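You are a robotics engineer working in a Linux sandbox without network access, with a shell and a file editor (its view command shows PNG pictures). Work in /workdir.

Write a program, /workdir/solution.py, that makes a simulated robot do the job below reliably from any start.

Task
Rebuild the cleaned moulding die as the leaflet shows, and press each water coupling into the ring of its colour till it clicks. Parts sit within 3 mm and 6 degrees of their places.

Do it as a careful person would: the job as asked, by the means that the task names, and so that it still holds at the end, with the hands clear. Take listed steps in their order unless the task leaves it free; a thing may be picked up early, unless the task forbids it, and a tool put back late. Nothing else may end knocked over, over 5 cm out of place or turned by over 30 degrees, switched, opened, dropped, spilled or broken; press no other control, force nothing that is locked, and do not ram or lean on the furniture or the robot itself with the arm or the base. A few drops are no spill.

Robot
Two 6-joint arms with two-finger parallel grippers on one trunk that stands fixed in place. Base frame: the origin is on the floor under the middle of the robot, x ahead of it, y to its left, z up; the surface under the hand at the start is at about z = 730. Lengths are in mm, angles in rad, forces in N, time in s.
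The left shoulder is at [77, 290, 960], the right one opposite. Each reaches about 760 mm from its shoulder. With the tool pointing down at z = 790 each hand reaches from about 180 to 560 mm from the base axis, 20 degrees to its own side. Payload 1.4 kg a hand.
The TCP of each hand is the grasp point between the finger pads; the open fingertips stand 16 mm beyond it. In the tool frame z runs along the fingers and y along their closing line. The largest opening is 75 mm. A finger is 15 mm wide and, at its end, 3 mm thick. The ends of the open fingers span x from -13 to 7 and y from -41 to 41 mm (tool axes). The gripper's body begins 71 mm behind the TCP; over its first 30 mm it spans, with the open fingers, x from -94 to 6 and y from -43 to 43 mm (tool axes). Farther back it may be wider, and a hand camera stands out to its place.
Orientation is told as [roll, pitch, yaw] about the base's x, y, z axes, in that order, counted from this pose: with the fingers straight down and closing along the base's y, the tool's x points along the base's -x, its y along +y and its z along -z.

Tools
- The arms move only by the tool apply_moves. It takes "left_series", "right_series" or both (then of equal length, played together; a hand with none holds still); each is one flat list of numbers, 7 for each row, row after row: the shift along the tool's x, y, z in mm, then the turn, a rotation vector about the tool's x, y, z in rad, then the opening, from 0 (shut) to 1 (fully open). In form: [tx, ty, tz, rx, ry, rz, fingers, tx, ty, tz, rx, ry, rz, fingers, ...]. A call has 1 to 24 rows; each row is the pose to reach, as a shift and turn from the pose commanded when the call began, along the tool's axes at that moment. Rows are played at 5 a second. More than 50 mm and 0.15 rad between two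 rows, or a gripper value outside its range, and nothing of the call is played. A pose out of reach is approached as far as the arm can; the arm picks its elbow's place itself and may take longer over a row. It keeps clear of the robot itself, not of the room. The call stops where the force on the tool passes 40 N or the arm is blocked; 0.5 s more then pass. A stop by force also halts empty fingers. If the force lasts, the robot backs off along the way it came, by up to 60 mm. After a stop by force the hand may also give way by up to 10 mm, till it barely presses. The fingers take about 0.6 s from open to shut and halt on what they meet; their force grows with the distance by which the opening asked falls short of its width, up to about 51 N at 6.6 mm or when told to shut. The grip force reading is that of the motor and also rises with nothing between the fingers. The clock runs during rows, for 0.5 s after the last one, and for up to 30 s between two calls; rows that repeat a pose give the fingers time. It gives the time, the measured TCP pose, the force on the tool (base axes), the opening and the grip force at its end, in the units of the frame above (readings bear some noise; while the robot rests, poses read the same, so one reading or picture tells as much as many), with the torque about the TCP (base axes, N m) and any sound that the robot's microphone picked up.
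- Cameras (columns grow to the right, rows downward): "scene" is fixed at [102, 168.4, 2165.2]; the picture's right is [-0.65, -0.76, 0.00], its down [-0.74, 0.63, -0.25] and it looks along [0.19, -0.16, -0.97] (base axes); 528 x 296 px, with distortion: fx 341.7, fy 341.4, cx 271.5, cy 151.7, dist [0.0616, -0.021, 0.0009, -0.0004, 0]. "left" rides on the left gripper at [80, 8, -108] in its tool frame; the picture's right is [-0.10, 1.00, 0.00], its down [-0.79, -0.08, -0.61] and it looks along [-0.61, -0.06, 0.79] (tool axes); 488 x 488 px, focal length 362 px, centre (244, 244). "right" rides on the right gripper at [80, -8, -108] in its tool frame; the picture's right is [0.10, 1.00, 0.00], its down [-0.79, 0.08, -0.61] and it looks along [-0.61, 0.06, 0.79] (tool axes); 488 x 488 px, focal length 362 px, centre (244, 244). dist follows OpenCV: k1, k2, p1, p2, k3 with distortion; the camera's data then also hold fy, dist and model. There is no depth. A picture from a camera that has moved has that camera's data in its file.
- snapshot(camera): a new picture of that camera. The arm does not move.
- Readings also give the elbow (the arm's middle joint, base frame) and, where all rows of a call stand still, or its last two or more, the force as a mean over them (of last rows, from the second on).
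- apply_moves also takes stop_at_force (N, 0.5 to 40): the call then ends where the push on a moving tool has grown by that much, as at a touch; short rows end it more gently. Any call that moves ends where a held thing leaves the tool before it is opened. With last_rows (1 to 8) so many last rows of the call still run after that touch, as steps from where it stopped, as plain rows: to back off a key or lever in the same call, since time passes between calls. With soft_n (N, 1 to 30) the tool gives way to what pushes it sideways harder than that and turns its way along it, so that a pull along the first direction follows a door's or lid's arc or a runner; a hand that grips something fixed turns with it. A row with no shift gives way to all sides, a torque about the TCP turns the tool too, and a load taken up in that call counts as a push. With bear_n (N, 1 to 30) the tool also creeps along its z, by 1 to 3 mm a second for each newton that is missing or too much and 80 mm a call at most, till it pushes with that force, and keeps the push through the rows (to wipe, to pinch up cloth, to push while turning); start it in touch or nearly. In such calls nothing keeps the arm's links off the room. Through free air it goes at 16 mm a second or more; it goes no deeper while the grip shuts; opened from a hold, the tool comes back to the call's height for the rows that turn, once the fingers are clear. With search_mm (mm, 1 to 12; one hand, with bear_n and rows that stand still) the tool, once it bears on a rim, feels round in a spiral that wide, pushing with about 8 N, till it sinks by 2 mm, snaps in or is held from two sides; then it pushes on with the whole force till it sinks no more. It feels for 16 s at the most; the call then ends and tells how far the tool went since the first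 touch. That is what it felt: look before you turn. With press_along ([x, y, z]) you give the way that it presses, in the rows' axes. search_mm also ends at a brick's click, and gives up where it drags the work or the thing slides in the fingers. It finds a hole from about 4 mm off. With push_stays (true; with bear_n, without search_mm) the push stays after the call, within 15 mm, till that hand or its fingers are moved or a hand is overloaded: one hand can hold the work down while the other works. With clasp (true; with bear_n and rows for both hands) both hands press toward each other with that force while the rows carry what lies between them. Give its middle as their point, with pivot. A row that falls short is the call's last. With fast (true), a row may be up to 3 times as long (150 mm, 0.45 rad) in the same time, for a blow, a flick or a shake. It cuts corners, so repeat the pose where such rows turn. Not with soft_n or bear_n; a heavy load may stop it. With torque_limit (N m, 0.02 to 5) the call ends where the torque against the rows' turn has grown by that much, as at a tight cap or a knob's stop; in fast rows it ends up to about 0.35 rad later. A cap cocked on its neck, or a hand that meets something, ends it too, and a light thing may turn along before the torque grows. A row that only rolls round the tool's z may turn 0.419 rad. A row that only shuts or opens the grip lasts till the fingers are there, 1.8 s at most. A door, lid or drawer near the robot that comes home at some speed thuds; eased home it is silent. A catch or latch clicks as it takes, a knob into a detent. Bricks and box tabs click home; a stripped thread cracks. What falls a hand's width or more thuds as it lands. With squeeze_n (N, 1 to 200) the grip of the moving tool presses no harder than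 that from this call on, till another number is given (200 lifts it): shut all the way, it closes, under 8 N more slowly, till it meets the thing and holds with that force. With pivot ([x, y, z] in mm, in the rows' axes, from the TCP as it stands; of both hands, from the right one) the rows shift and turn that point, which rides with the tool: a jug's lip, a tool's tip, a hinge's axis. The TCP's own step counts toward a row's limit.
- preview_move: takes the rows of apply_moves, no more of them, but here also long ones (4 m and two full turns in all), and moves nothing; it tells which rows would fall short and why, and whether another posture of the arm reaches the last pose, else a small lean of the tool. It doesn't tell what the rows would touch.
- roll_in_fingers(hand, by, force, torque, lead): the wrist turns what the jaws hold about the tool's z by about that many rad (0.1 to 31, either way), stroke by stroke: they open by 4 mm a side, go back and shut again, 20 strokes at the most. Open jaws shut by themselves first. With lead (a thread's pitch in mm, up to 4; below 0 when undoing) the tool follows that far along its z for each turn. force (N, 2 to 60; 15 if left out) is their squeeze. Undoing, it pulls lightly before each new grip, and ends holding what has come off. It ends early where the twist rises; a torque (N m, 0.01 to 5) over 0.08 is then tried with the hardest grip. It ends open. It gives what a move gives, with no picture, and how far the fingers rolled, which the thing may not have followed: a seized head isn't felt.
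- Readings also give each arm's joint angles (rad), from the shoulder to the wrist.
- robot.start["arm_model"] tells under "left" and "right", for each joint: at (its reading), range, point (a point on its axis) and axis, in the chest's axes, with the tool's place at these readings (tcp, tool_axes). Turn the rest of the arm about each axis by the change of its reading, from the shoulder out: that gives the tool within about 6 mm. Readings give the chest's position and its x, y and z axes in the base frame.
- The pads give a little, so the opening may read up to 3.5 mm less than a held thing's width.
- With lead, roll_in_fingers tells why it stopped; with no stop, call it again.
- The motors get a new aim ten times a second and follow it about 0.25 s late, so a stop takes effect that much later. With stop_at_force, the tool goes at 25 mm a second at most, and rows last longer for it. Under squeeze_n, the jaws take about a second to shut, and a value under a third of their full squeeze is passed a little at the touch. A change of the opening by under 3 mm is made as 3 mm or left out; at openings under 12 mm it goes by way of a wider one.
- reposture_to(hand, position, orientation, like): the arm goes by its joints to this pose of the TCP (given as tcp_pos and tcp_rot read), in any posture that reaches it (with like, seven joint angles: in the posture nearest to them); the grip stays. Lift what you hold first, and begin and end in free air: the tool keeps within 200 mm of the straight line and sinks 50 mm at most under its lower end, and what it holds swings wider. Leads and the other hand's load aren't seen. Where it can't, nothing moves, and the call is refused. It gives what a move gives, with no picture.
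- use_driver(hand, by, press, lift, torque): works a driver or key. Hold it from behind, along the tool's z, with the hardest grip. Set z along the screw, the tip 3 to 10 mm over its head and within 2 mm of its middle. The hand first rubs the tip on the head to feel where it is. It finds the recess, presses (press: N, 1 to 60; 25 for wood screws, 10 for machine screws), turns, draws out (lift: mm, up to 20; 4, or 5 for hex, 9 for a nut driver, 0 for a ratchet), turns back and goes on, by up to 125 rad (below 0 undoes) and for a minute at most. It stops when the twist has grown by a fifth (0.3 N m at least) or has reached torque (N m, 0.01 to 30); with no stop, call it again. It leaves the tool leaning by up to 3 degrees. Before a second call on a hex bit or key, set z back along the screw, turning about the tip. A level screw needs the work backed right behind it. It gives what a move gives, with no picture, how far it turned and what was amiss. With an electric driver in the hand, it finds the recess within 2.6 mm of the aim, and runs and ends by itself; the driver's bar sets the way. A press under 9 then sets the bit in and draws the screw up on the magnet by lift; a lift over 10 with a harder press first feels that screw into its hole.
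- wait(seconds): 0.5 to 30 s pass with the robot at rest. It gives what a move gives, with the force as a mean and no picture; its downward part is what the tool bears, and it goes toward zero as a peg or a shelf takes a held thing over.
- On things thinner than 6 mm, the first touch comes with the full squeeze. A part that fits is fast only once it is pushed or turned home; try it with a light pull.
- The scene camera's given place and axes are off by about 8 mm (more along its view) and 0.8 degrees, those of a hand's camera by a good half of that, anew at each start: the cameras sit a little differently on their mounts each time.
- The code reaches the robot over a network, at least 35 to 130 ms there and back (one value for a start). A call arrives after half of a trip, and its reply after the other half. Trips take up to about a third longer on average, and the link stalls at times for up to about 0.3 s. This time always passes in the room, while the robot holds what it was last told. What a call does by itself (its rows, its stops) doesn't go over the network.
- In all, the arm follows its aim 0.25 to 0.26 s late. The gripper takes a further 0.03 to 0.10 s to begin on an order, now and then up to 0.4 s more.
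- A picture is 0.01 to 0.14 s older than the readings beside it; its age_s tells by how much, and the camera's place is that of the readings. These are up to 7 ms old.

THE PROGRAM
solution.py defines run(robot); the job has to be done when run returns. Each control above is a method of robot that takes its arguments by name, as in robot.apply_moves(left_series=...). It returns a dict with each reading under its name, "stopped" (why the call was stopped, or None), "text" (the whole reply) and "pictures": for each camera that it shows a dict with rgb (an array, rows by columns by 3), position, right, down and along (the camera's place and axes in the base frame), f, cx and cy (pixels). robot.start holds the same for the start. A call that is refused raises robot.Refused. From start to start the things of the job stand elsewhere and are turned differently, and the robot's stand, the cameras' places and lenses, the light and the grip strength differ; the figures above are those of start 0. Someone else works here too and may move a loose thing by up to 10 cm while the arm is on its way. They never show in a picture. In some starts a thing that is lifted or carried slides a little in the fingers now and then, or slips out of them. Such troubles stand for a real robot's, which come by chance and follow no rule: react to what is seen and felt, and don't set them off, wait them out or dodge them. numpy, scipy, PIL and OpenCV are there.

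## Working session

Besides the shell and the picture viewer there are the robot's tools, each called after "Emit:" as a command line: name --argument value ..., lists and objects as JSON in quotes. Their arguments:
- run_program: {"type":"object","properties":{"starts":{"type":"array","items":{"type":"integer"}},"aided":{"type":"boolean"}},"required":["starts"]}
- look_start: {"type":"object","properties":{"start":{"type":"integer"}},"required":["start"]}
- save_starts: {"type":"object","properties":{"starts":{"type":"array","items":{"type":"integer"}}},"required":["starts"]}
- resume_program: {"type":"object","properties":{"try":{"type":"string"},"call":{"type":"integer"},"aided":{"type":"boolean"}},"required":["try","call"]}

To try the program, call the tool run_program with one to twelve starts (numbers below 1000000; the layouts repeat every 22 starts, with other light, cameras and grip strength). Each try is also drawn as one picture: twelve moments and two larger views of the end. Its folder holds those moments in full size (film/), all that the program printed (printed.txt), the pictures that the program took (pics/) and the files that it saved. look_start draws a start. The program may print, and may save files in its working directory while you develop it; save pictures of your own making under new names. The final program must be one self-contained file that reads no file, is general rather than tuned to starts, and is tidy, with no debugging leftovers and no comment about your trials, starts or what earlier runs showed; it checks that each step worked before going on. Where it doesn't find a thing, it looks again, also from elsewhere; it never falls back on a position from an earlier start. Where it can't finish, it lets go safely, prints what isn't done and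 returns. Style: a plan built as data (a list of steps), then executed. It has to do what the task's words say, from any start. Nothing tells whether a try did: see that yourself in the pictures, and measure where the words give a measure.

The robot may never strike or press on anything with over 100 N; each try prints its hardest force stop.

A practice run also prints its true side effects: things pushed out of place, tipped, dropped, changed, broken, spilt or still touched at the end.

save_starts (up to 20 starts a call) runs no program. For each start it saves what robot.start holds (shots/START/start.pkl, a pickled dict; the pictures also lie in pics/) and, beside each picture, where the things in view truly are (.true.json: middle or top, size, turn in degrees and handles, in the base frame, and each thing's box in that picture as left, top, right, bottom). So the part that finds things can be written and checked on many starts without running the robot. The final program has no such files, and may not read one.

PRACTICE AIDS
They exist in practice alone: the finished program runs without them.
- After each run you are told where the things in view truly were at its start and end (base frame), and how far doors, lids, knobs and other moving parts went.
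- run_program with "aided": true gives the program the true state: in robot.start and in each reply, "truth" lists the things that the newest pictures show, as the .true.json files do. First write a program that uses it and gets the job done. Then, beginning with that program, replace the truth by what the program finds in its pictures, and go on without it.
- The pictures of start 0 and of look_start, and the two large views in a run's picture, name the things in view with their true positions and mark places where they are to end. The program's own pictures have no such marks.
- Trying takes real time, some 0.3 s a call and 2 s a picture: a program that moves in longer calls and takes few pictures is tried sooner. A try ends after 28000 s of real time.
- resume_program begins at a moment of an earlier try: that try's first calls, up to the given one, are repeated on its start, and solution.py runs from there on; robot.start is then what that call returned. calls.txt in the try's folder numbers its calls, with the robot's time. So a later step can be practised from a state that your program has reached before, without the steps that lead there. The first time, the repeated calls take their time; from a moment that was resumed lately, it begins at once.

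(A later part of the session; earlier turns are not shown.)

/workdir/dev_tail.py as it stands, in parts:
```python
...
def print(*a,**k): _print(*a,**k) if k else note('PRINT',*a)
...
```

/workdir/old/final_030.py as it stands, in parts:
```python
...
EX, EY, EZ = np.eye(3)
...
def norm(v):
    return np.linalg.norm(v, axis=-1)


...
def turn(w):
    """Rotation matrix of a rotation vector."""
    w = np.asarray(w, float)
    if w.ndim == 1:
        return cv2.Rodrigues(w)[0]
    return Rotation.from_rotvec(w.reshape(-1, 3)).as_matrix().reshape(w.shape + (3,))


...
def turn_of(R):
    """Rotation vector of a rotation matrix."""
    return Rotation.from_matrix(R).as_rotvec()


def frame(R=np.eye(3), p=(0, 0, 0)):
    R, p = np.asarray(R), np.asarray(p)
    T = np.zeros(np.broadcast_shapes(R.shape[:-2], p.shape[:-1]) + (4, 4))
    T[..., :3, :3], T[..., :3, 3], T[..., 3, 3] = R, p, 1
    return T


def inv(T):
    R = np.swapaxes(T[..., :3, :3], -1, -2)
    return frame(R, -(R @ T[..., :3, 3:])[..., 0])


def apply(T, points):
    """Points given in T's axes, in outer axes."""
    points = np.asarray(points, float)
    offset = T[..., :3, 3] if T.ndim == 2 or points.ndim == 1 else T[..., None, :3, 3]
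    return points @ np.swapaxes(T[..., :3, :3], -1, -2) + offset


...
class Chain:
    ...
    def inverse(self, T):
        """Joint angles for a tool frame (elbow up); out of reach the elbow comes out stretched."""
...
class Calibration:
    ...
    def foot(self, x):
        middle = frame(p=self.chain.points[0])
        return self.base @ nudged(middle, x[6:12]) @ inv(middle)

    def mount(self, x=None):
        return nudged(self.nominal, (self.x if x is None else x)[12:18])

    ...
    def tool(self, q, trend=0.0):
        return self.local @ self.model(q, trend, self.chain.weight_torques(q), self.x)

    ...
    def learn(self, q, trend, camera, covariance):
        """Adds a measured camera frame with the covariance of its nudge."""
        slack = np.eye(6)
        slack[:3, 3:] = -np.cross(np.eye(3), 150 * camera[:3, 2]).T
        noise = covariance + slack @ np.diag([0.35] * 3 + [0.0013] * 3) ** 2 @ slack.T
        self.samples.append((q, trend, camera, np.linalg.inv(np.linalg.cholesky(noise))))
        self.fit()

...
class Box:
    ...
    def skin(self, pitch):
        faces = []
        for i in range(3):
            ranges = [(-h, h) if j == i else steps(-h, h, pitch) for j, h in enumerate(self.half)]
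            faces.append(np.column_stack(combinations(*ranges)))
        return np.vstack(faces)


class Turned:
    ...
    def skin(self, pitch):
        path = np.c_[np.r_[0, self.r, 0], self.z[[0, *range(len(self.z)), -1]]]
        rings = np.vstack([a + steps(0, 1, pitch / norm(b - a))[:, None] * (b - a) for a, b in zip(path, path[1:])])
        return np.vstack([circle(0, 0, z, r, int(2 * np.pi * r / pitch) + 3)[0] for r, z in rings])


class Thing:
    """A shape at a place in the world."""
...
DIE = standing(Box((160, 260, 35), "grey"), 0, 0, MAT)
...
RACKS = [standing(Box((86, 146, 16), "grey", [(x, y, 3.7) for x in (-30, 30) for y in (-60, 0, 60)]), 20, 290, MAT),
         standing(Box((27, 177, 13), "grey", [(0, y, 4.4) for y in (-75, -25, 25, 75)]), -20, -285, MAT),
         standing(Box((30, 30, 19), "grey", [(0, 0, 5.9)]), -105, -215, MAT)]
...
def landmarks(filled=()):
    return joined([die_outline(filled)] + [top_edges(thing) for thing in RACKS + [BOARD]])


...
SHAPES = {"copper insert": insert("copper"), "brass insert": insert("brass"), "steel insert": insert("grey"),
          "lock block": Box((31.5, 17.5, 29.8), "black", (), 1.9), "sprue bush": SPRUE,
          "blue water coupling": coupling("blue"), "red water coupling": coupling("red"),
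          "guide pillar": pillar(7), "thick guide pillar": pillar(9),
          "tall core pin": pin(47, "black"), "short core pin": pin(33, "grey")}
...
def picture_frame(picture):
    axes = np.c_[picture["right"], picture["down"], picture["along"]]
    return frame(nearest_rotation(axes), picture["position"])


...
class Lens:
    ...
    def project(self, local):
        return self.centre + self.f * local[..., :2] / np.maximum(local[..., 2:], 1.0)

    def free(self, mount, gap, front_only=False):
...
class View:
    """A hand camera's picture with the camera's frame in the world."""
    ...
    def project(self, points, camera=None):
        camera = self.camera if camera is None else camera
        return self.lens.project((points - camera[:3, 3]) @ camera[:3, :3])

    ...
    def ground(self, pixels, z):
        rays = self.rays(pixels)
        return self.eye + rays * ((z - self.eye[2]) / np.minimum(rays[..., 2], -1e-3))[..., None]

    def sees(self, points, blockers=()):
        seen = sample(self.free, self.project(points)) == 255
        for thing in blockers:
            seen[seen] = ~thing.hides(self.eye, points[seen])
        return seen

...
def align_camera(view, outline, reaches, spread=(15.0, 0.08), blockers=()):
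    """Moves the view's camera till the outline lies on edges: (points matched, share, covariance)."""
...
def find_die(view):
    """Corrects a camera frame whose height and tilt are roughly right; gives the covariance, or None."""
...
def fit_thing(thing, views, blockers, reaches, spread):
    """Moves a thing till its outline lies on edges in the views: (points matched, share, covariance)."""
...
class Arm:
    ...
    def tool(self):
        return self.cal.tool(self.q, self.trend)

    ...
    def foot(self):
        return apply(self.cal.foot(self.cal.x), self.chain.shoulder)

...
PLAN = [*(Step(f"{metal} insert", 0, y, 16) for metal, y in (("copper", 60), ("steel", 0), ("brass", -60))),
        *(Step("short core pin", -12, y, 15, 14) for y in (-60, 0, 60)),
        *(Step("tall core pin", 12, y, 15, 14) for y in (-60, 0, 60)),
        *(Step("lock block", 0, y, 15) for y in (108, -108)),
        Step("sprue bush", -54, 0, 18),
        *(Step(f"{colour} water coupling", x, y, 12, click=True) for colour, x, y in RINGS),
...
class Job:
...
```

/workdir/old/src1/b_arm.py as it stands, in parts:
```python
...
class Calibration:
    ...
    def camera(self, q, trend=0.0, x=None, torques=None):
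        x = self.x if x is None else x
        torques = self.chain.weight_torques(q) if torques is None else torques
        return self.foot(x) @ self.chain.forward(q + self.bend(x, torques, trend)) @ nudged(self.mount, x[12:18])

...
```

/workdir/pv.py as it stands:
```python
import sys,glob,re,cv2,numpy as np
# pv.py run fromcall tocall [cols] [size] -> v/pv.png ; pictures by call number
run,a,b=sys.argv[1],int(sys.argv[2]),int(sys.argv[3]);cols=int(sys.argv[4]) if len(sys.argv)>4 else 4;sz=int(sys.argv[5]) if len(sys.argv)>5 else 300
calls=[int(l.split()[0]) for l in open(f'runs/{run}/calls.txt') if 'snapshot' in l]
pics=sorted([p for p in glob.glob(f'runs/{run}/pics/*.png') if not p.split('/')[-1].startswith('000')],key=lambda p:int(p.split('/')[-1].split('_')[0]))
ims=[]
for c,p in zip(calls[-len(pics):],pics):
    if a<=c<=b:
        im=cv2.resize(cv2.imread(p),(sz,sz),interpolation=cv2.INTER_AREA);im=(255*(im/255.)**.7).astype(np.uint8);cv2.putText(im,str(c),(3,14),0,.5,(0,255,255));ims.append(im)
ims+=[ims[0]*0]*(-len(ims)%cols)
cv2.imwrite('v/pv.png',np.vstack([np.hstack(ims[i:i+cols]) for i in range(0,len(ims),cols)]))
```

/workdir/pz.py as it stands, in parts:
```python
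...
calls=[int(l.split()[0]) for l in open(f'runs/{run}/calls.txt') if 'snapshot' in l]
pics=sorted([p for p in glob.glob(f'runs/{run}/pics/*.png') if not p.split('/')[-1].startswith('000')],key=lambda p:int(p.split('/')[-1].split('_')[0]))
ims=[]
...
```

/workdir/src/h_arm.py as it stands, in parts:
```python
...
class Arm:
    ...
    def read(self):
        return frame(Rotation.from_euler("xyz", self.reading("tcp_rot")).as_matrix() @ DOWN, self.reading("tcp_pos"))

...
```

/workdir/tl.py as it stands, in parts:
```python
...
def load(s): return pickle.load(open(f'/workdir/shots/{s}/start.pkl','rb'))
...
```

```bash
cd /workdir; cat > seats.py <<'EOF'
import sys,glob,json,pickle,cv2,numpy as np,importlib.util
# seats.py run... : offline check; for every seat, the last hand picture that shows it, cropped, and the pose fitted there
spec=importlib.util.spec_from_file_location('S','old/final_030.py');S=importlib.util.module_from_spec(spec);sys.modules['S']=S;spec.loader.exec_module(S)
from S import *
start=pickle.load(open('shots/0/start.pkl','rb'))
class R: pass
R.start=start
def pic(p):
    d=json.load(open(p[:-4]+'.json'));d['rgb']=cv2.imread(p)[...,::-1].copy();return d
for run in sys.argv[1:]:
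    pics=sorted([p for p in glob.glob(f'runs/{run}/pics/*.png') if 'scene' not in p and '/000_' not in p],key=lambda p:int(p.split('/')[-1].split('_')[0]))
    job=Job(R);arms={a.side:a for a in job.arms}
    want=[Thing(SHAPES[s.name],frame(p=[s.x,s.y,s.mouth+SHAPES[s.name].half[2]-s.depth]),s.name) for s in PLAN]
    def view_of(p):
        arm=arms['left' if 'left' in p else 'right'];d=pic(p);q=arm.chain.inverse(picture_frame(d)@inv(arm.cal.nominal))
        v=View(d['rgb'],arm.lens,arm.cal.tool(q)@arm.cal.mount(),arm.lens.free(arm.cal.mount(),45)&arm.lens.free(arm.cal.mount(),14));v.q=q;v.name=p.split('/')[-1][:-4];return arm,v
    for side in arms:
        arm=arms[side];arm.cal.base=job.base
        for p in [p for p in pics if side in p][:7]:
            _,v=view_of(p);v.free=arm.lens.free(arm.cal.mount(),75);guess=v.camera;cov=find_die(v)
            if cov is None: continue
            if side=='left' and not arm.cal.samples:
                error,spot=v.camera@inv(guess),v.ground(v.lens.centre,0)
                arm.cal.base=frame(turn(turn_of(error[:3,:3])*EZ),spot)@frame(p=-apply(inv(error),spot)*[1,1,0])@job.base
            arm.cal.learn(v.q,np.zeros(6),v.camera,cov)
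        job.base=arm.cal.foot(arm.cal.x)
    got={}
    for p in pics[::-1][:130]:
        if len(got)==20: break
        arm,v=view_of(p)
        n,share,_=align_camera(v,landmarks([w.middle for w in want]),(14,10,8,6,4,3,2,2),(6.0,0.02),[DIE]+RACKS+want)
        if n<70 or share<0.45: continue
        for i,w in enumerate(want):
            if i in got: continue
            others=[DIE]+[o for o in want if o is not w];pts=apply(w.pose,w.shape.skin(3.0));pts=pts[pts[:,2]>PLAN[i].mouth+4];pts=pts[pts[:,2]>pts[:,2].max()-8]
            if v.sees(pts).mean()<0.95 or v.sees(pts,others).mean()<0.6 or norm(v.eye-w.middle)>300: continue
            t=Thing(w.shape,w.pose);n,share,_=fit_thing(t,[v],others,(4,3,2,2),[1.5,1.5,2,0.05,0.05,0.05])
            c=v.project(w.middle+w.shape.half[2]*0.5*EZ);k=v.lens.f/norm(v.eye-w.middle)*max(w.shape.reach*1.0,20)
            M=np.array([[k/40,0,c[0]-k],[0,k/40,c[1]-k]]);im=cv2.warpAffine(v.rgb[...,::-1],M,(80,80),flags=cv2.INTER_CUBIC|cv2.WARP_INVERSE_MAP)
            im=(255*(im/255.)**.7).astype(np.uint8);cv2.putText(im,v.name.split('_')[0],(1,9),0,.33,(0,255,255))
            got[i]=(im,norm(t.middle-w.middle),np.degrees(norm(turn_of(t.pose[:3,:3])*([1,1,1] if isinstance(w.shape,Box) else [1,1,0]))),share)
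    row=np.hstack([got[i][0] if i in got else np.zeros((80,80,3),np.uint8) for i in range(20)]);cv2.putText(row,run[9:],(1,76),0,.5,(255,255,0))
    cv2.imwrite(f'v/seats_{run}.png',row)
    print(run,'seen',len(got),'max mm %.1f deg %.1f'%(max(g[1] for g in got.values()),max(g[2] for g in got.values())),'weak',[(i,round(g[3],2)) for i,g in sorted(got.items()) if g[3]<.4],flush=True)
EOF
ulimit -v 2500000; export OMP_NUM_THREADS=1
(timeout 550 python3 seats.py $(cd runs; ls -d 030_*) > s30.txt 2>&1 &) ; time timeout 550 python3 seats.py $(cd runs; ls -d 031_*); sleep 5; cat s30.txt
```

```text
031_start66 seen 20 max mm 3.0 deg 2.8 weak [(15, 0.11), (18, 0.12), (19, 0.07)]
031_start67 seen 20 max mm 1.6 deg 3.0 weak [(16, 0.08), (17, 0.2), (18, 0.08), (19, 0.26)]
031_start68 seen 20 max mm 2.8 deg 3.0 weak [(17, 0.1), (18, 0.06), (19, 0.22)]
031_start69 seen 20 max mm 2.7 deg 3.2 weak [(18, 0.08), (19, 0.21)]
031_start70 seen 19 max mm 1.9 deg 3.0 weak [(13, 0.35)]
031_start71 seen 19 max mm 1.7 deg 3.4 weak [(17, 0.07), (18, 0.12), (19, 0.07)]
031_start72 seen 20 max mm 2.0 deg 3.8 weak [(16, 0.19), (17, 0.12), (18, 0.07)]
031_start73 seen 20 max mm 2.2 deg 3.6 weak [(17, 0.1), (18, 0.24), (19, 0.19)]
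030_start20 seen 20 max mm 2.2 deg 2.2 weak [(9, 0.38), (15, 0.16), (17, 0.09), (18, 0.08), (19, 0.13)]
030_start21 seen 20 max mm 2.8 deg 2.4 weak [(16, 0.13), (18, 0.39)]
030_start57 seen 20 max mm 2.0 deg 4.6 weak [(16, 0.29)]
030_start58 seen 20 max mm 3.3 deg 2.2 weak [(16, 0.3), (17, 0.1), (18, 0.11), (19, 0.1)]
030_start59 seen 20 max mm 2.9 deg 3.3 weak [(16, 0.06), (17, 0.19), (18, 0.12), (19, 0.19)]
030_start60 seen 20 max mm 2.5 deg 2.0 weak [(11, 0.03), (19, 0.19)]
030_start61 seen 20 max mm 3.3 deg 2.5 weak [(15, 0.18), (17, 0.1), (18, 0.13), (19, 0.25)]
030_start62 seen 20 max mm 2.7 deg 2.5 weak [(5, 0.32), (13, 0.21), (14, 0.29), (17, 0.11), (18, 0.13), (19, 0.07)]
real	0m45.134s
user	0m42.483s
sys	0m0.670s
```

```bash
cd /workdir; python3 - <<'EOF'
import glob,cv2,numpy as np
cv2.imwrite('v/seats.png',np.vstack([cv2.imread(p) for p in sorted(glob.glob('v/seats_03[01]_*.png'))]))
EOF
```

```text
(no output)
```

View /workdir/v/seats.png

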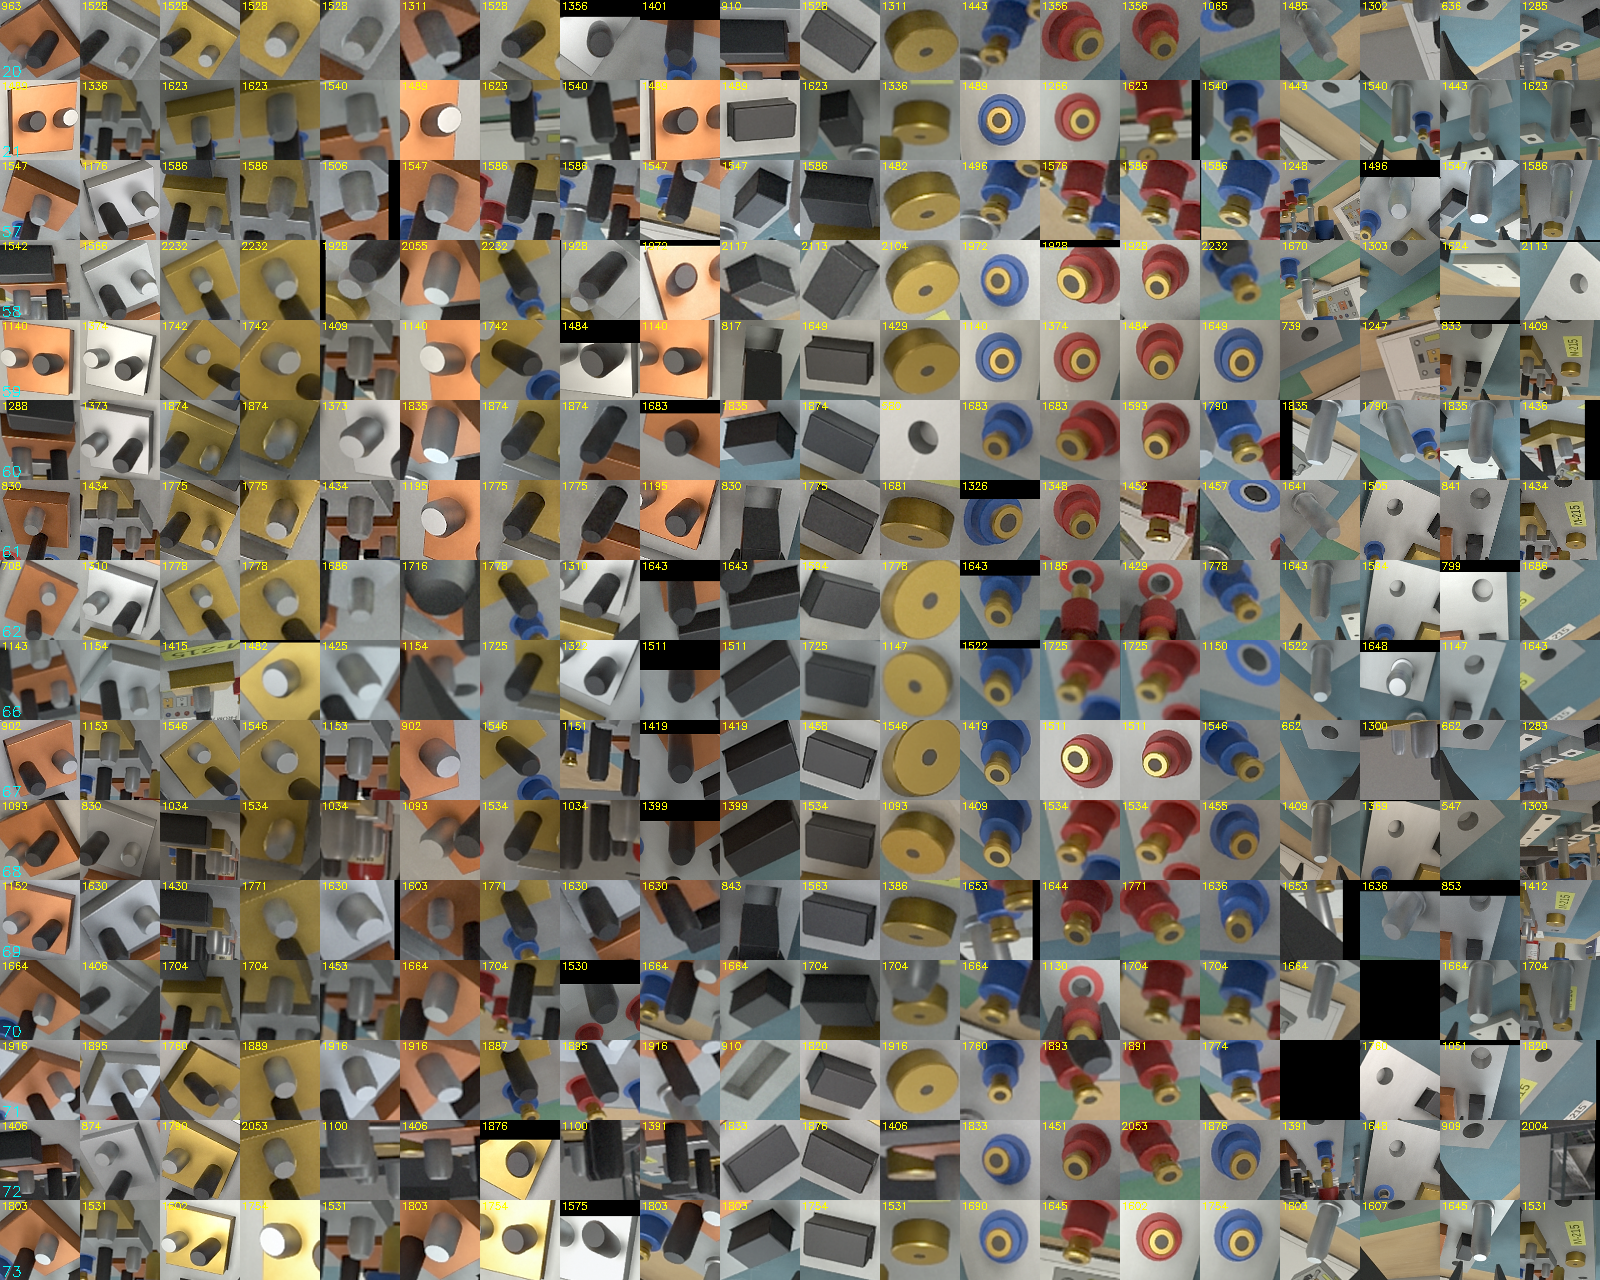

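```bash
cd /workdir; python3 - <<'EOF'
s=open('seats.py').read()
s=s.replace("arm.lens.free(arm.cal.mount(),45)&arm.lens.free(arm.cal.mount(),14))","arm.lens.free(arm.cal.mount(),28))")
s=s.replace(";pts=pts[pts[:,2]>pts[:,2].max()-8]","")
s=s.replace("v.sees(pts).mean()<0.95 or v.sees(pts,others).mean()<0.6","v.sees(pts).mean()<0.7 or v.sees(pts,others).mean()<0.55")
s=s.replace("            c=v.project(","            if share<0.45 or n<25: continue\n            c=v.project(")
s=s.replace("if n<70 or share<0.45: continue","if n<50 or share<0.4: continue")
s=s.replace("'weak',[(i,round(g[3],2)) for i,g in sorted(got.items()) if g[3]<.4]","'unseen',[i for i in range(20) if i not in got]")
open('seats.py','w').write(s)
EOF
ulimit -v 2500000; export OMP_NUM_THREADS=1
timeout 550 python3 seats.py $(cd runs; ls -d 030_*) > s30.txt 2>&1 & timeout 550 python3 seats.py $(cd runs; ls -d 031_*); wait; cat s30.txt
python3 - <<'EOF'
import glob,cv2,numpy as np
cv2.imwrite('v/seats.png',np.vstack([cv2.imread(p) for p in sorted(glob.glob('v/seats_03[01]_*.png'))]))
EOF
```

```text
031_start66 seen 20 max mm 2.6 deg 2.9 unseen []
031_start67 seen 20 max mm 2.6 deg 3.1 unseen []
031_start68 seen 20 max mm 3.0 deg 3.0 unseen []
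031_start69 seen 20 max mm 2.7 deg 3.2 unseen []
031_start70 seen 20 max mm 2.0 deg 3.0 unseen []
031_start71 seen 20 max mm 1.7 deg 3.3 unseen []
031_start72 seen 20 max mm 2.9 deg 3.6 unseen []
031_start73 seen 20 max mm 2.2 deg 2.9 unseen []
030_start20 seen 20 max mm 2.2 deg 2.5 unseen []
030_start21 seen 20 max mm 2.8 deg 2.4 unseen []
030_start57 seen 20 max mm 2.0 deg 2.0 unseen []
030_start58 seen 20 max mm 3.4 deg 2.9 unseen []
030_start59 seen 20 max mm 2.6 deg 3.3 unseen []
030_start60 seen 20 max mm 2.0 deg 2.0 unseen []
030_start61 seen 20 max mm 2.1 deg 4.0 unseen []
030_start62 seen 20 max mm 2.2 deg 3.7 unseen []
```

View /workdir/v/seats.png

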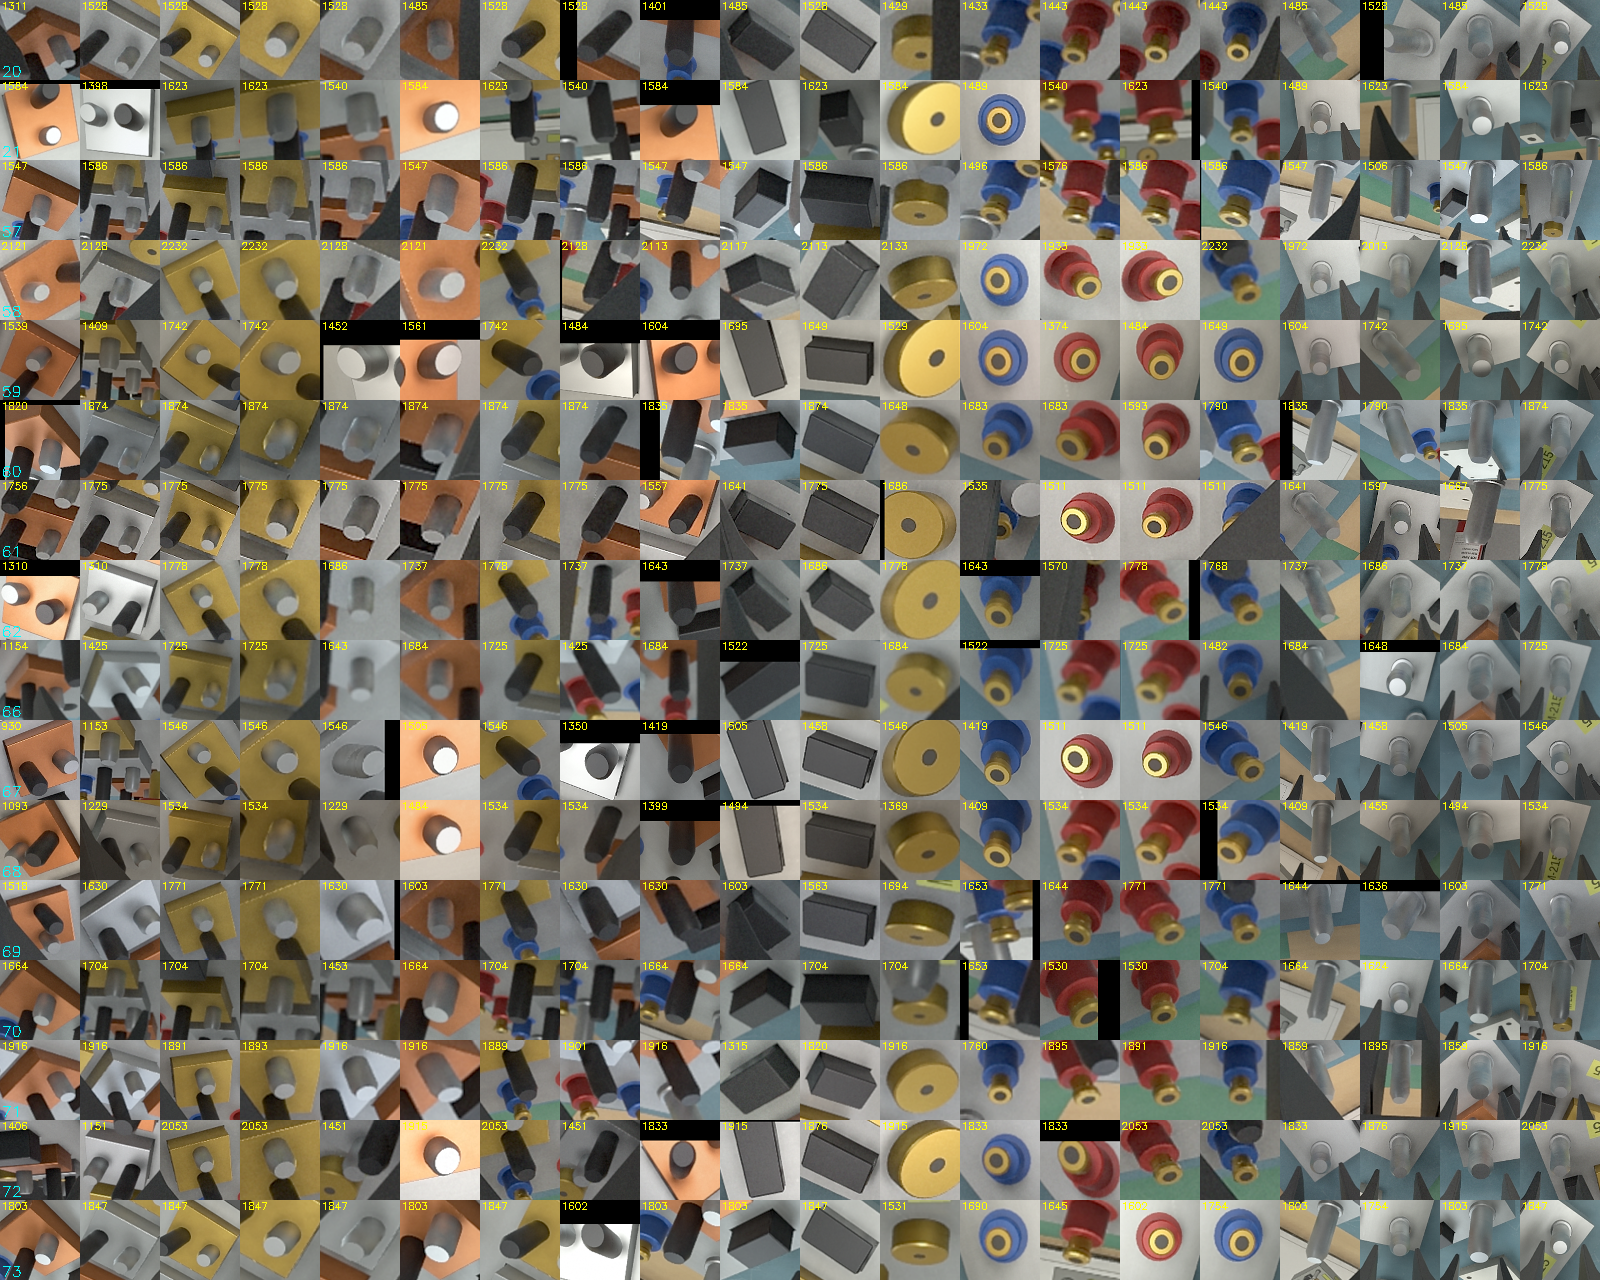

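```bash
cd /workdir; python3 - <<'EOF'
s=open('seats.py').read()
s=s.replace("    got={}\n","    got={};good={}\n").replace("        if len(got)==20: break\n","").replace("pics[::-1][:130]","pics[::-1][:90]")
s=s.replace("            if i in got: continue\n","            if len(good.get(i,[]))>=5: continue\n")
s=s.replace("            c=v.project(","            good.setdefault(i,[]).append((v,t.middle-w.middle))\n            if i in got: continue\n            c=v.project(")
s+='''    out=[]
    for i,w in enumerate(want):
        if i not in good: continue
        d=np.array([g[1] for g in good[i]]);t=Thing(w.shape,w.pose);fit_thing(t,[g[0] for g in good[i]],[DIE]+[o for o in want if o is not w],(4,3,2,2),[1.5,1.5,2,0.05,0.05,0.05])
        if got[i][1]>2.5 or norm(t.middle-w.middle)>2: out.append(f"   {i} {w.name}: last {d[0].round(1)} median of {len(d)} {np.median(d,0).round(1)} joint {(t.middle-w.middle).round(1)}")
    print('\\n'.join(out),flush=True)
'''
open('seats2.py','w').write(s.replace("cv2.imwrite(f'v/seats_{run}.png',row)","cv2.imwrite(f'v/seatsB_{run}.png',row)"))
EOF
ulimit -v 2500000; export OMP_NUM_THREADS=1
timeout 550 python3 seats2.py $(cd runs; ls -d 030_*) > s30.txt 2>&1 & timeout 550 python3 seats2.py $(cd runs; ls -d 031_*); wait; cat s30.txt
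```

```text
031_start66 seen 20 max mm 2.6 deg 2.9 unseen []
   18 thick guide pillar: last [ 0.6  0.1 -2.5] median of 1 [ 0.6  0.1 -2.5] joint [ 0.6  0.1 -2.5]
031_start67 seen 20 max mm 2.6 deg 3.1 unseen []
   5 short core pin: last [ 2.  -0.3  1.6] median of 5 [ 2.  -0.4  1.6] joint [-0.4 -0.2 -0.1]
031_start68 seen 20 max mm 3.0 deg 3.0 unseen []
   0 copper insert: last [-1.3 -0.2 -2.3] median of 5 [-1.2 -0.2 -2.1] joint [-0.3  0.3 -1.1]
   5 short core pin: last [ 2.  -0.4  2.2] median of 5 [ 0.1 -0.   0.2] joint [-0.1 -0.1 -0.5]
031_start69 seen 20 max mm 2.7 deg 3.2 unseen []
   1 steel insert: last [-0.5  1.  -2.1] median of 5 [-0.5  0.5 -2.1] joint [-0.6  0.6 -2.2]
   2 brass insert: last [ 1.3 -0.1 -2.3] median of 5 [ 1.3  0.3 -2.1] joint [ 0.2  0.2 -0.9]
   10 lock block: last [-1.1 -0.3 -2.4] median of 5 [-1.1 -0.2 -2.2] joint [-0.1  0.3 -0.3]
   18 thick guide pillar: last [ 0.7 -0.3 -2.2] median of 1 [ 0.7 -0.3 -2.2] joint [ 0.7 -0.3 -2.2]
031_start70 seen 20 max mm 2.0 deg 3.0 unseen []

031_start71 seen 20 max mm 1.7 deg 3.3 unseen []
   7 tall core pin: last [ 0.3  0.2 -1.2] median of 5 [ 0.1  0.  -1. ] joint [ 1.4  1.1 -2.1]
031_start72 seen 20 max mm 2.9 deg 3.6 unseen []
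   9 lock block: last [ 0.8 -0.4 -1.7] median of 5 [ 0.8 -0.1 -1.6] joint [-0.7  0.7 -3.3]
   11 sprue bush: last [ 0.8 -2.4  1.6] median of 5 [-0.3 -0.1 -0.1] joint [-0.3 -0.1 -0. ]
   19 guide pillar: last [ 0.2 -0.4 -0.2] median of 2 [ 0.3 -0.6 -0.9] joint [ 0.9 -0.5 -1.8]
031_start73 seen 20 max mm 2.2 deg 2.9 unseen []

030_start20 seen 20 max mm 2.2 deg 2.5 unseen []

030_start21 seen 20 max mm 2.8 deg 2.4 unseen []
   0 copper insert: last [ 1.  -0.4  0.6] median of 5 [ 0.9 -0.3  0.2] joint [0.8 0.5 2.1]
   2 brass insert: last [ 1.8  0.3 -2.1] median of 5 [ 1.8  0.3 -1.7] joint [-0.5  0.3 -0.7]
   5 short core pin: last [ 0.8 -0.4  0.7] median of 5 [ 0.8 -0.2  0.8] joint [0.9 0.1 3.8]
   11 sprue bush: last [ 0.5 -2.4  0.6] median of 5 [ 0.4 -2.2  0.5] joint [ 0.5 -2.4  1. ]
030_start57 seen 20 max mm 2.0 deg 2.0 unseen []

030_start58 seen 20 max mm 3.4 deg 2.9 unseen []
   2 brass insert: last [ 1.4 -0.3 -3.1] median of 5 [ 1.3 -0.3 -2.7] joint [-0.3  0.2 -1. ]
030_start59 seen 20 max mm 2.6 deg 3.3 unseen []
   9 lock block: last [ 1.1  0.3 -2.3] median of 5 [-0.2  0.3 -2.1] joint [ 0.3 -0.7 -0.2]
   13 red water coupling: last [ 0.5 -0.6 -1.5] median of 4 [ 0.4 -0.2 -0.6] joint [ 0.7 -0.5 -2. ]
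030_start60 seen 20 max mm 2.0 deg 2.0 unseen []
   14 red water coupling: last [ 0.2 -0.   0.6] median of 5 [-0.2 -0.2 -0.7] joint [-1.2 -0.4 -2.8]
030_start61 seen 20 max mm 2.1 deg 4.0 unseen []

030_start62 seen 20 max mm 2.2 deg 3.7 unseen []
   8 tall core pin: last [-0.6  0.1 -0. ] median of 5 [-0.6 -0.2 -0.1] joint [-0.1 -2.   1.4]
```

Emit:
run_program --starts '[63,74,75,76,77,78]'

```text
start 63: the program ran to its end; ended at 2094 s after 1424 calls; force stops 0; side effects: none; picture: runs/032_start63/film.png
truly, at the start (base frame, mm): copper insert middle [528.0, 370.0, 753.0], turned 5.0 degrees; short core pin middle [553.0, 209.0, 754.0], turned 133.0 degrees; tall core pin middle [449.0, 534.0, 761.0], turned -132.0 degrees; steel insert middle [240.0, 526.0, 753.0], turned -46.0 degrees; short core pin middle [472.0, 306.0, 754.0], turned -88.0 degrees; tall core pin middle [557.0, 316.0, 761.0], turned 168.0 degrees; brass insert middle [328.0, 410.0, 753.0], turned -90.0 degrees; short core pin middle [420.0, 289.0, 754.0], turned 148.0 degrees; tall core pin middle [548.0, 249.0, 761.0], turned 174.0 degrees; thick guide pillar middle [609.0, -65.0, 766.0], turned -25.0 degrees; guide pillar middle [605.0, -9.0, 766.0], turned 108.0 degrees; guide pillar middle [491.0, -55.0, 774.0], turned -10.0 degrees; lock block middle [568.0, -146.0, 750.0], turned -81.0 degrees; lock block middle [450.0, -298.0, 753.0], turned 127.0 degrees; sprue bush middle [436.0, -64.0, 753.0], turned 171.0 degrees; red water coupling middle [547.0, 106.0, 747.0], turned 7.0 degrees
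truly, at the end (base frame, mm): copper insert middle [428.0, 180.0, 772.0], turned 90.0 degrees; short core pin middle [416.0, 180.0, 788.0], turned 162.0 degrees; steel insert middle [428.0, 120.0, 772.0], turned -91.0 degrees; tall core pin middle [440.0, 180.0, 795.0], turned 93.0 degrees; guide pillar middle [372.0, 12.0, 789.0], turned 176.0 degrees; guide pillar middle [484.0, 228.0, 789.0], turned 65.0 degrees; lock block middle [428.0, 228.0, 774.0], turned -90.0 degrees; sprue bush middle [374.0, 120.0, 770.0], turned -129.0 degrees; blue water coupling middle [486.0, 180.0, 780.0], turned 6.0 degrees; red water coupling middle [486.0, 140.0, 780.0], turned -171.0 degrees; red water coupling middle [486.0, 100.0, 780.0], turned -84.0 degrees; lens case middle [391.0, -447.0, 745.0], turned -90.0 degrees; mould kit board middle [398.0, 120.0, 744.0], turned -90.0 degrees; die plate middle [428.0, 120.0, 755.0], turned -90.0 degrees; lens cloth middle [693.0, -462.0, 750.0], its own corners [[783.0, -432.0, 731.0], [699.0, -480.0, 730.0], [557.0, -474.0, 731.0], [682.0, -427.0, 761.0]], 16% lying open
done: every part was seen in its place, and every coupling has clicked

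start 74: the program ran to its end; ended at 2772 s after 1841 calls; force stops 0; side effects: none; picture: runs/032_start74/film.png
truly, at the start (base frame, mm): copper insert middle [527.0, 149.0, 753.0], turned 52.0 degrees; short core pin middle [552.0, 221.0, 744.0], turned 93.0 degrees; tall core pin middle [549.0, 53.0, 761.0], turned -70.0 degrees; steel insert middle [464.0, 352.0, 751.0], turned -133.0 degrees; tall core pin middle [486.0, 86.0, 761.0], turned 10.0 degrees; brass insert middle [328.0, 210.0, 753.0], turned -90.0 degrees; short core pin middle [399.0, 307.0, 754.0], turned -27.0 degrees; thick guide pillar middle [459.0, -365.0, 774.0], turned 138.0 degrees; guide pillar middle [520.0, -284.0, 774.0], turned 80.0 degrees; guide pillar middle [524.0, -376.0, 774.0], turned 175.0 degrees; guide pillar middle [522.0, -489.0, 774.0], turned 9.0 degrees; lock block middle [598.0, -271.0, 745.0], turned 83.0 degrees; lock block middle [548.0, -438.0, 753.0], turned 132.0 degrees; sprue bush middle [323.0, -295.0, 754.0], turned -90.0 degrees; blue water coupling middle [516.0, -340.0, 746.0], turned 3.0 degrees; red water coupling middle [537.0, -5.0, 746.0], turned 36.0 degrees
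truly, at the end (base frame, mm): copper insert middle [428.0, -19.0, 772.0], turned 90.0 degrees; short core pin middle [415.0, -20.0, 788.0], turned 9.0 degrees; tall core pin middle [439.0, -20.0, 795.0], turned -93.0 degrees; steel insert middle [428.0, -80.0, 772.0], turned 90.0 degrees; brass insert middle [428.0, -140.0, 772.0], turned -89.0 degrees; thick guide pillar middle [372.0, 28.0, 789.0], turned -162.0 degrees; guide pillar middle [484.0, -188.0, 789.0], turned 80.0 degrees; guide pillar middle [484.0, 28.0, 789.0], turned -57.0 degrees; guide pillar middle [372.0, -188.0, 789.0], turned -29.0 degrees; lock block middle [428.0, -188.0, 774.0], turned 90.0 degrees; lock block middle [428.0, 28.0, 774.0], turned 90.0 degrees; sprue bush middle [374.0, -80.0, 770.0], turned -90.0 degrees; blue water coupling middle [486.0, -20.0, 780.0], turned 102.0 degrees; lens case middle [391.0, -647.0, 745.0], turned -90.0 degrees
the right hand is empty
right arm: stopped in row 14 (right hand): the held thing left the tool
done: every part was seen in its place, and every coupling has clicked

start 75: the program ran to its end; ended at 2442 s after 1583 calls; force stops 0; side effects: none; picture: runs/032_start75/film.png
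truly, at the start (base frame, mm): copper insert middle [541.0, 433.0, 753.0], turned 100.0 degrees; short core pin middle [466.0, 432.0, 754.0], turned 95.0 degrees; tall core pin middle [537.0, 186.0, 761.0], turned 2.0 degrees; steel insert middle [414.0, 425.0, 753.0], turned 7.0 degrees; short core pin middle [319.0, 434.0, 754.0], turned -50.0 degrees; brass insert middle [513.0, 234.0, 753.0], turned 165.0 degrees; short core pin middle [443.0, 170.0, 754.0], turned -79.0 degrees; thick guide pillar middle [447.0, -227.0, 774.0], turned 113.0 degrees; guide pillar middle [531.0, -286.0, 774.0], turned -109.0 degrees; guide pillar middle [567.0, -243.0, 766.0], turned -126.0 degrees; guide pillar middle [539.0, -395.0, 774.0], turned -133.0 degrees; lock block middle [323.0, -270.0, 753.0], turned -90.0 degrees; lock block middle [458.0, -388.0, 753.0], turned 71.0 degrees; sprue bush middle [545.0, -165.0, 753.0], turned -166.0 degrees; blue water coupling middle [458.0, -299.0, 746.0], turned 175.0 degrees; red water coupling middle [580.0, -98.0, 738.0], turned -87.0 degrees
truly, at the end (base frame, mm): copper insert middle [428.0, 80.0, 772.0], turned 90.0 degrees; short core pin middle [416.0, 80.0, 788.0], turned 50.0 degrees; tall core pin middle [440.0, 79.0, 795.0], turned -58.0 degrees; steel insert middle [428.0, 20.0, 772.0], turned -90.0 degrees; tall core pin middle [440.0, 20.0, 795.0], turned 126.0 degrees; brass insert middle [428.0, -40.0, 772.0], turned 90.0 degrees; tall core pin middle [440.0, -39.0, 795.0], turned -80.0 degrees; thick guide pillar middle [372.0, 128.0, 789.0], turned 132.0 degrees; guide pillar middle [484.0, 127.0, 789.0], turned 63.0 degrees; guide pillar middle [372.0, -88.0, 789.0], turned -59.0 degrees; guide pillar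 middle [484.0, -88.0, 789.0], turned -96.0 degrees; lock block middle [428.0, -88.0, 774.0], turned -90.0 degrees; lock block middle [428.0, 128.0, 774.0], turned 90.0 degrees; sprue bush middle [374.0, 19.0, 770.0], turned -143.0 degrees; blue water coupling middle [486.0, -40.0, 780.0], turned 74.0 degrees; red water coupling middle [486.0, 40.0, 780.0], turned 123.0 degrees
the guide pillar does not go in
left arm: row 1 steps farther than a row can; nothing moved
the guide pillar does not go in
left arm: row 1 steps farther than a row can; nothing moved
done: every part was seen in its place, and every coupling has clicked

start 76: the program ran to its end; ended at 3849 s after 2594 calls; force stops 0; side effects: none; picture: runs/032_start76/film.png
truly, at the start (base frame, mm): copper insert middle [378.0, 280.0, 753.0], turned -90.0 degrees; short core pin middle [267.0, 440.0, 736.0], turned 103.0 degrees; tall core pin middle [592.0, 409.0, 761.0], turned -179.0 degrees; steel insert middle [405.0, 500.0, 751.0], turned 25.0 degrees; short core pin middle [518.0, 247.0, 754.0], turned -14.0 degrees; tall core pin middle [485.0, 261.0, 761.0], turned -42.0 degrees; brass insert middle [520.0, 487.0, 753.0], turned -56.0 degrees; short core pin middle [594.0, 485.0, 754.0], turned 17.0 degrees; thick guide pillar middle [650.0, -50.0, 766.0], turned -97.0 degrees; guide pillar middle [585.0, 4.0, 774.0], turned -88.0 degrees; guide pillar middle [595.0, -87.0, 774.0], turned 163.0 degrees; guide pillar middle [573.0, -376.0, 763.0], turned 175.0 degrees; lock block middle [492.0, -139.0, 753.0], turned -122.0 degrees; lock block middle [373.0, -280.0, 753.0], turned -90.0 degrees; sprue bush middle [521.0, -88.0, 753.0], turned 5.0 degrees; blue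 water coupling middle [580.0, -215.0, 746.0], turned 91.0 degrees
truly, at the end (base frame, mm): copper insert middle [478.0, 130.0, 772.0], turned -90.0 degrees; short core pin middle [466.0, 131.0, 788.0], turned -72.0 degrees; tall core pin middle [490.0, 130.0, 795.0], turned -180.0 degrees; steel insert middle [478.0, 71.0, 772.0], turned -90.0 degrees; tall core pin middle [490.0, 71.0, 795.0], turned 4.0 degrees; brass insert middle [478.0, 10.0, 772.0], turned -90.0 degrees; short core pin middle [467.0, 71.0, 788.0], turned -74.0 degrees; tall core pin middle [490.0, 11.0, 795.0], turned -89.0 degrees; thick guide pillar middle [423.0, 179.0, 789.0], turned -11.0 degrees; guide pillar middle [534.0, -38.0, 789.0], turned -66.0 degrees; guide pillar middle [535.0, 178.0, 789.0], turned -171.0 degrees; guide pillar middle [422.0, -38.0, 789.0], turned -143.0 degrees; lock block middle [478.0, 178.0, 774.0], turned -90.0 degrees; lock block middle [478.0, -37.0, 774.0], turned 90.0 degrees; sprue bush middle [425.0, 70.0, 770.0], turned 20.0 degrees; blue water coupling middle [536.0, 130.0, 780.0], turned 164.0 degrees
the lock block does not go in
the lock block does not go in
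left arm: stopped in row 12 (left hand): the held thing left the tool
the lock block does not go in
the lock block does not go in
right arm: stopped in row 7 (right hand): the held thing left the tool
the lock block does not go in
the lock block does not go in
the right hand is empty
done: every part was seen in its place, and every coupling has clicked

start 77: the program ran to its end; ended at 2326 s after 1524 calls; force stops 0; side effects: none; picture: runs/032_start77/film.png
truly, at the start (base frame, mm): copper insert middle [328.0, 280.0, 753.0], turned -90.0 degrees; short core pin middle [510.0, 246.0, 754.0], turned 122.0 degrees; tall core pin middle [496.0, 497.0, 753.0], turned 81.0 degrees; steel insert middle [350.0, 488.0, 753.0], turned 67.0 degrees; short core pin middle [421.0, 463.0, 754.0], turned -48.0 degrees; tall core pin middle [485.0, 459.0, 761.0], turned 44.0 degrees; brass insert middle [529.0, 383.0, 753.0], turned 60.0 degrees; short core pin middle [511.0, 310.0, 754.0], turned -41.0 degrees; tall core pin middle [540.0, 331.0, 761.0], turned 35.0 degrees; thick guide pillar middle [488.0, -240.0, 775.0], turned -90.0 degrees; guide pillar middle [539.0, -67.0, 774.0], turned 176.0 degrees; guide pillar middle [567.0, -109.0, 766.0], turned 121.0 degrees; guide pillar middle [554.0, -303.0, 774.0], turned 128.0 degrees; lock block middle [443.0, -208.0, 753.0], turned 105.0 degrees; lock block middle [431.0, -329.0, 753.0], turned 114.0 degrees; blue water coupling middle [542.0, 4.0, 746.0], turned -65.0 degrees
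truly, at the end (base frame, mm): copper insert middle [428.0, 130.0, 772.0], turned -90.0 degrees; steel insert middle [428.0, 70.0, 772.0], turned -90.0 degrees; tall core pin middle [440.0, 130.0, 795.0], turned -48.0 degrees; thick guide pillar middle [372.0, 178.0, 789.0], turned -23.0 degrees; guide pillar middle [484.0, 178.0, 789.0], turned -109.0 degrees; lock block middle [428.0, 178.0, 774.0], turned 90.0 degrees; sprue bush middle [374.0, 70.0, 770.0], turned -8.0 degrees; red water coupling middle [486.0, 90.0, 780.0], turned -92.0 degrees; blue water coupling middle [486.0, 130.0, 780.0], turned 80.0 degrees; lens case middle [391.0, -497.0, 745.0], turned -90.0 degrees; lens cloth middle [693.0, -512.0, 750.0], its own corners [[783.0, -482.0, 731.0], [700.0, -530.0, 730.0], [557.0, -524.0, 731.0], [682.0, -476.0, 761.0]], 16% lying open; mould kit board middle [398.0, 70.0, 744.0], turned -90.0 degrees
done: every part was seen in its place, and every coupling has clicked

start 78: the program ran to its end; ended at 2566 s after 1819 calls; force stops 0; side effects: none; picture: runs/032_start78/film.png
truly, at the start (base frame, mm): copper insert middle [586.0, 174.0, 753.0], turned 48.0 degrees; steel insert middle [378.0, 340.0, 753.0], turned -90.0 degrees; short core pin middle [559.0, 246.0, 754.0], turned 143.0 degrees; tall core pin middle [614.0, 80.0, 753.0], turned -80.0 degrees; brass insert middle [505.0, 384.0, 753.0], turned -177.0 degrees; short core pin middle [323.0, 363.0, 754.0], turned -77.0 degrees; thick guide pillar middle [646.0, -117.0, 766.0], turned 153.0 degrees; guide pillar middle [619.0, -228.0, 766.0], turned -88.0 degrees; guide pillar middle [594.0, -148.0, 774.0], turned 7.0 degrees; guide pillar middle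 [484.0, -420.0, 774.0], turned -17.0 degrees; lock block middle [373.0, -320.0, 753.0], turned -90.0 degrees; lock block middle [533.0, -445.0, 753.0], turned -159.0 degrees; sprue bush middle [373.0, -245.0, 754.0], turned -90.0 degrees; blue water coupling middle [544.0, -205.0, 746.0], turned 102.0 degrees; red water coupling middle [604.0, -265.0, 746.0], turned 54.0 degrees; red water coupling middle [605.0, -390.0, 746.0], turned 6.0 degrees
truly, at the end (base frame, mm): copper insert middle [478.0, 30.0, 772.0], turned -90.0 degrees; short core pin middle [466.0, 30.0, 788.0], turned 175.0 degrees; steel insert middle [478.0, -30.0, 772.0], turned -90.0 degrees; tall core pin middle [490.0, 30.0, 795.0], turned -56.0 degrees; brass insert middle [479.0, -90.0, 772.0], turned 90.0 degrees; thick guide pillar middle [422.0, 78.0, 789.0], turned 145.0 degrees; guide pillar middle [422.0, -138.0, 789.0], turned -35.0 degrees; guide pillar middle [534.0, -138.0, 789.0], turned 22.0 degrees; guide pillar middle [534.0, 78.0, 789.0], turned 29.0 degrees; lock block middle [478.0, 78.0, 774.0], turned -90.0 degrees; lock block middle [479.0, -138.0, 774.0], turned -90.0 degrees; sprue bush middle [425.0, -30.0, 770.0], turned -23.0 degrees; blue water coupling middle [536.0, 30.0, 780.0], turned 126.0 degrees; red water coupling middle [536.0, -10.0, 780.0], turned -101.0 degrees; lens case middle [441.0, -597.0, 745.0], turned -90.0 degrees
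the blue water coupling does not go in
the blue water coupling does not go in
the guide pillar does not go in
done: every part was seen in its place, and every coupling has clicked
```

```bash
cd /workdir
ulimit -v 2500000; export OMP_NUM_THREADS=1
timeout 550 python3 seats.py $(cd runs; ls -d 032_*)
python3 - <<'EOF'
import glob,cv2,numpy as np
cv2.imwrite('v/seats.png',np.vstack([cv2.imread(p) for p in sorted(glob.glob('v/seats_032_*.png'))]))
EOF
python3 pv.py 032_start76 700 1750 12 133
for d in runs/03[012]_start*; do echo "$(basename $d) drops=$(grep -c -E 'left the tool|hand is empty' $d/printed.txt) notin=$(grep -c 'does not go in' $d/printed.txt) noclick=$(grep -c 'not click' $d/printed.txt) other=$(grep -v -c -E 'left the tool|hand is empty|does not go in|^done' $d/printed.txt) $(tail -1 $d/printed.txt | cut -c1-5) $(cmp -s $d/solution.py solution.py && echo same)"; done; md5sum solution.py
```

```text
032_start63 seen 20 max mm 1.7 deg 3.1 unseen []
032_start74 seen 20 max mm 2.9 deg 2.7 unseen []
032_start75 seen 20 max mm 3.2 deg 3.7 unseen []
032_start76 seen 20 max mm 2.1 deg 2.7 unseen []
032_start77 seen 20 max mm 1.6 deg 4.2 unseen []
032_start78 seen 20 max mm 2.9 deg 3.8 unseen []
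030_start20 drops=0 notin=1 noclick=0 other=0 done: same
030_start21 drops=0 notin=0 noclick=0 other=0 done: same
030_start57 drops=0 notin=0 noclick=0 other=0 done: same
030_start58 drops=1 notin=5 noclick=0 other=0 done: same
030_start59 drops=0 notin=1 noclick=0 other=0 done: same
030_start60 drops=2 notin=1 noclick=0 other=0 done: same
030_start61 drops=1 notin=0 noclick=0 other=4 done: same
030_start62 drops=0 notin=2 noclick=0 other=0 done: same
031_start66 drops=0 notin=2 noclick=0 other=1 done: same
031_start67 drops=0 notin=0 noclick=0 other=0 done: same
031_start68 drops=1 notin=0 noclick=0 other=0 done: same
031_start69 drops=0 notin=1 noclick=0 other=1 done: same
031_start70 drops=2 notin=0 noclick=0 other=0 done: same
031_start71 drops=2 notin=0 noclick=0 other=0 done: same
031_start72 drops=0 notin=4 noclick=0 other=0 done: same
031_start73 drops=0 notin=0 noclick=0 other=0 done: same
032_start63 drops=0 notin=0 noclick=0 other=0 done: same
032_start74 drops=2 notin=0 noclick=0 other=0 done: same
032_start75 drops=0 notin=2 noclick=0 other=2 done: same
032_start76 drops=3 notin=6 noclick=0 other=0 done: same
032_start77 drops=0 notin=0 noclick=0 other=0 done: same
032_start78 drops=0 notin=3 noclick=0 other=0 done: same
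918e055106047d9e6e8b6800f304baff  solution.py
```

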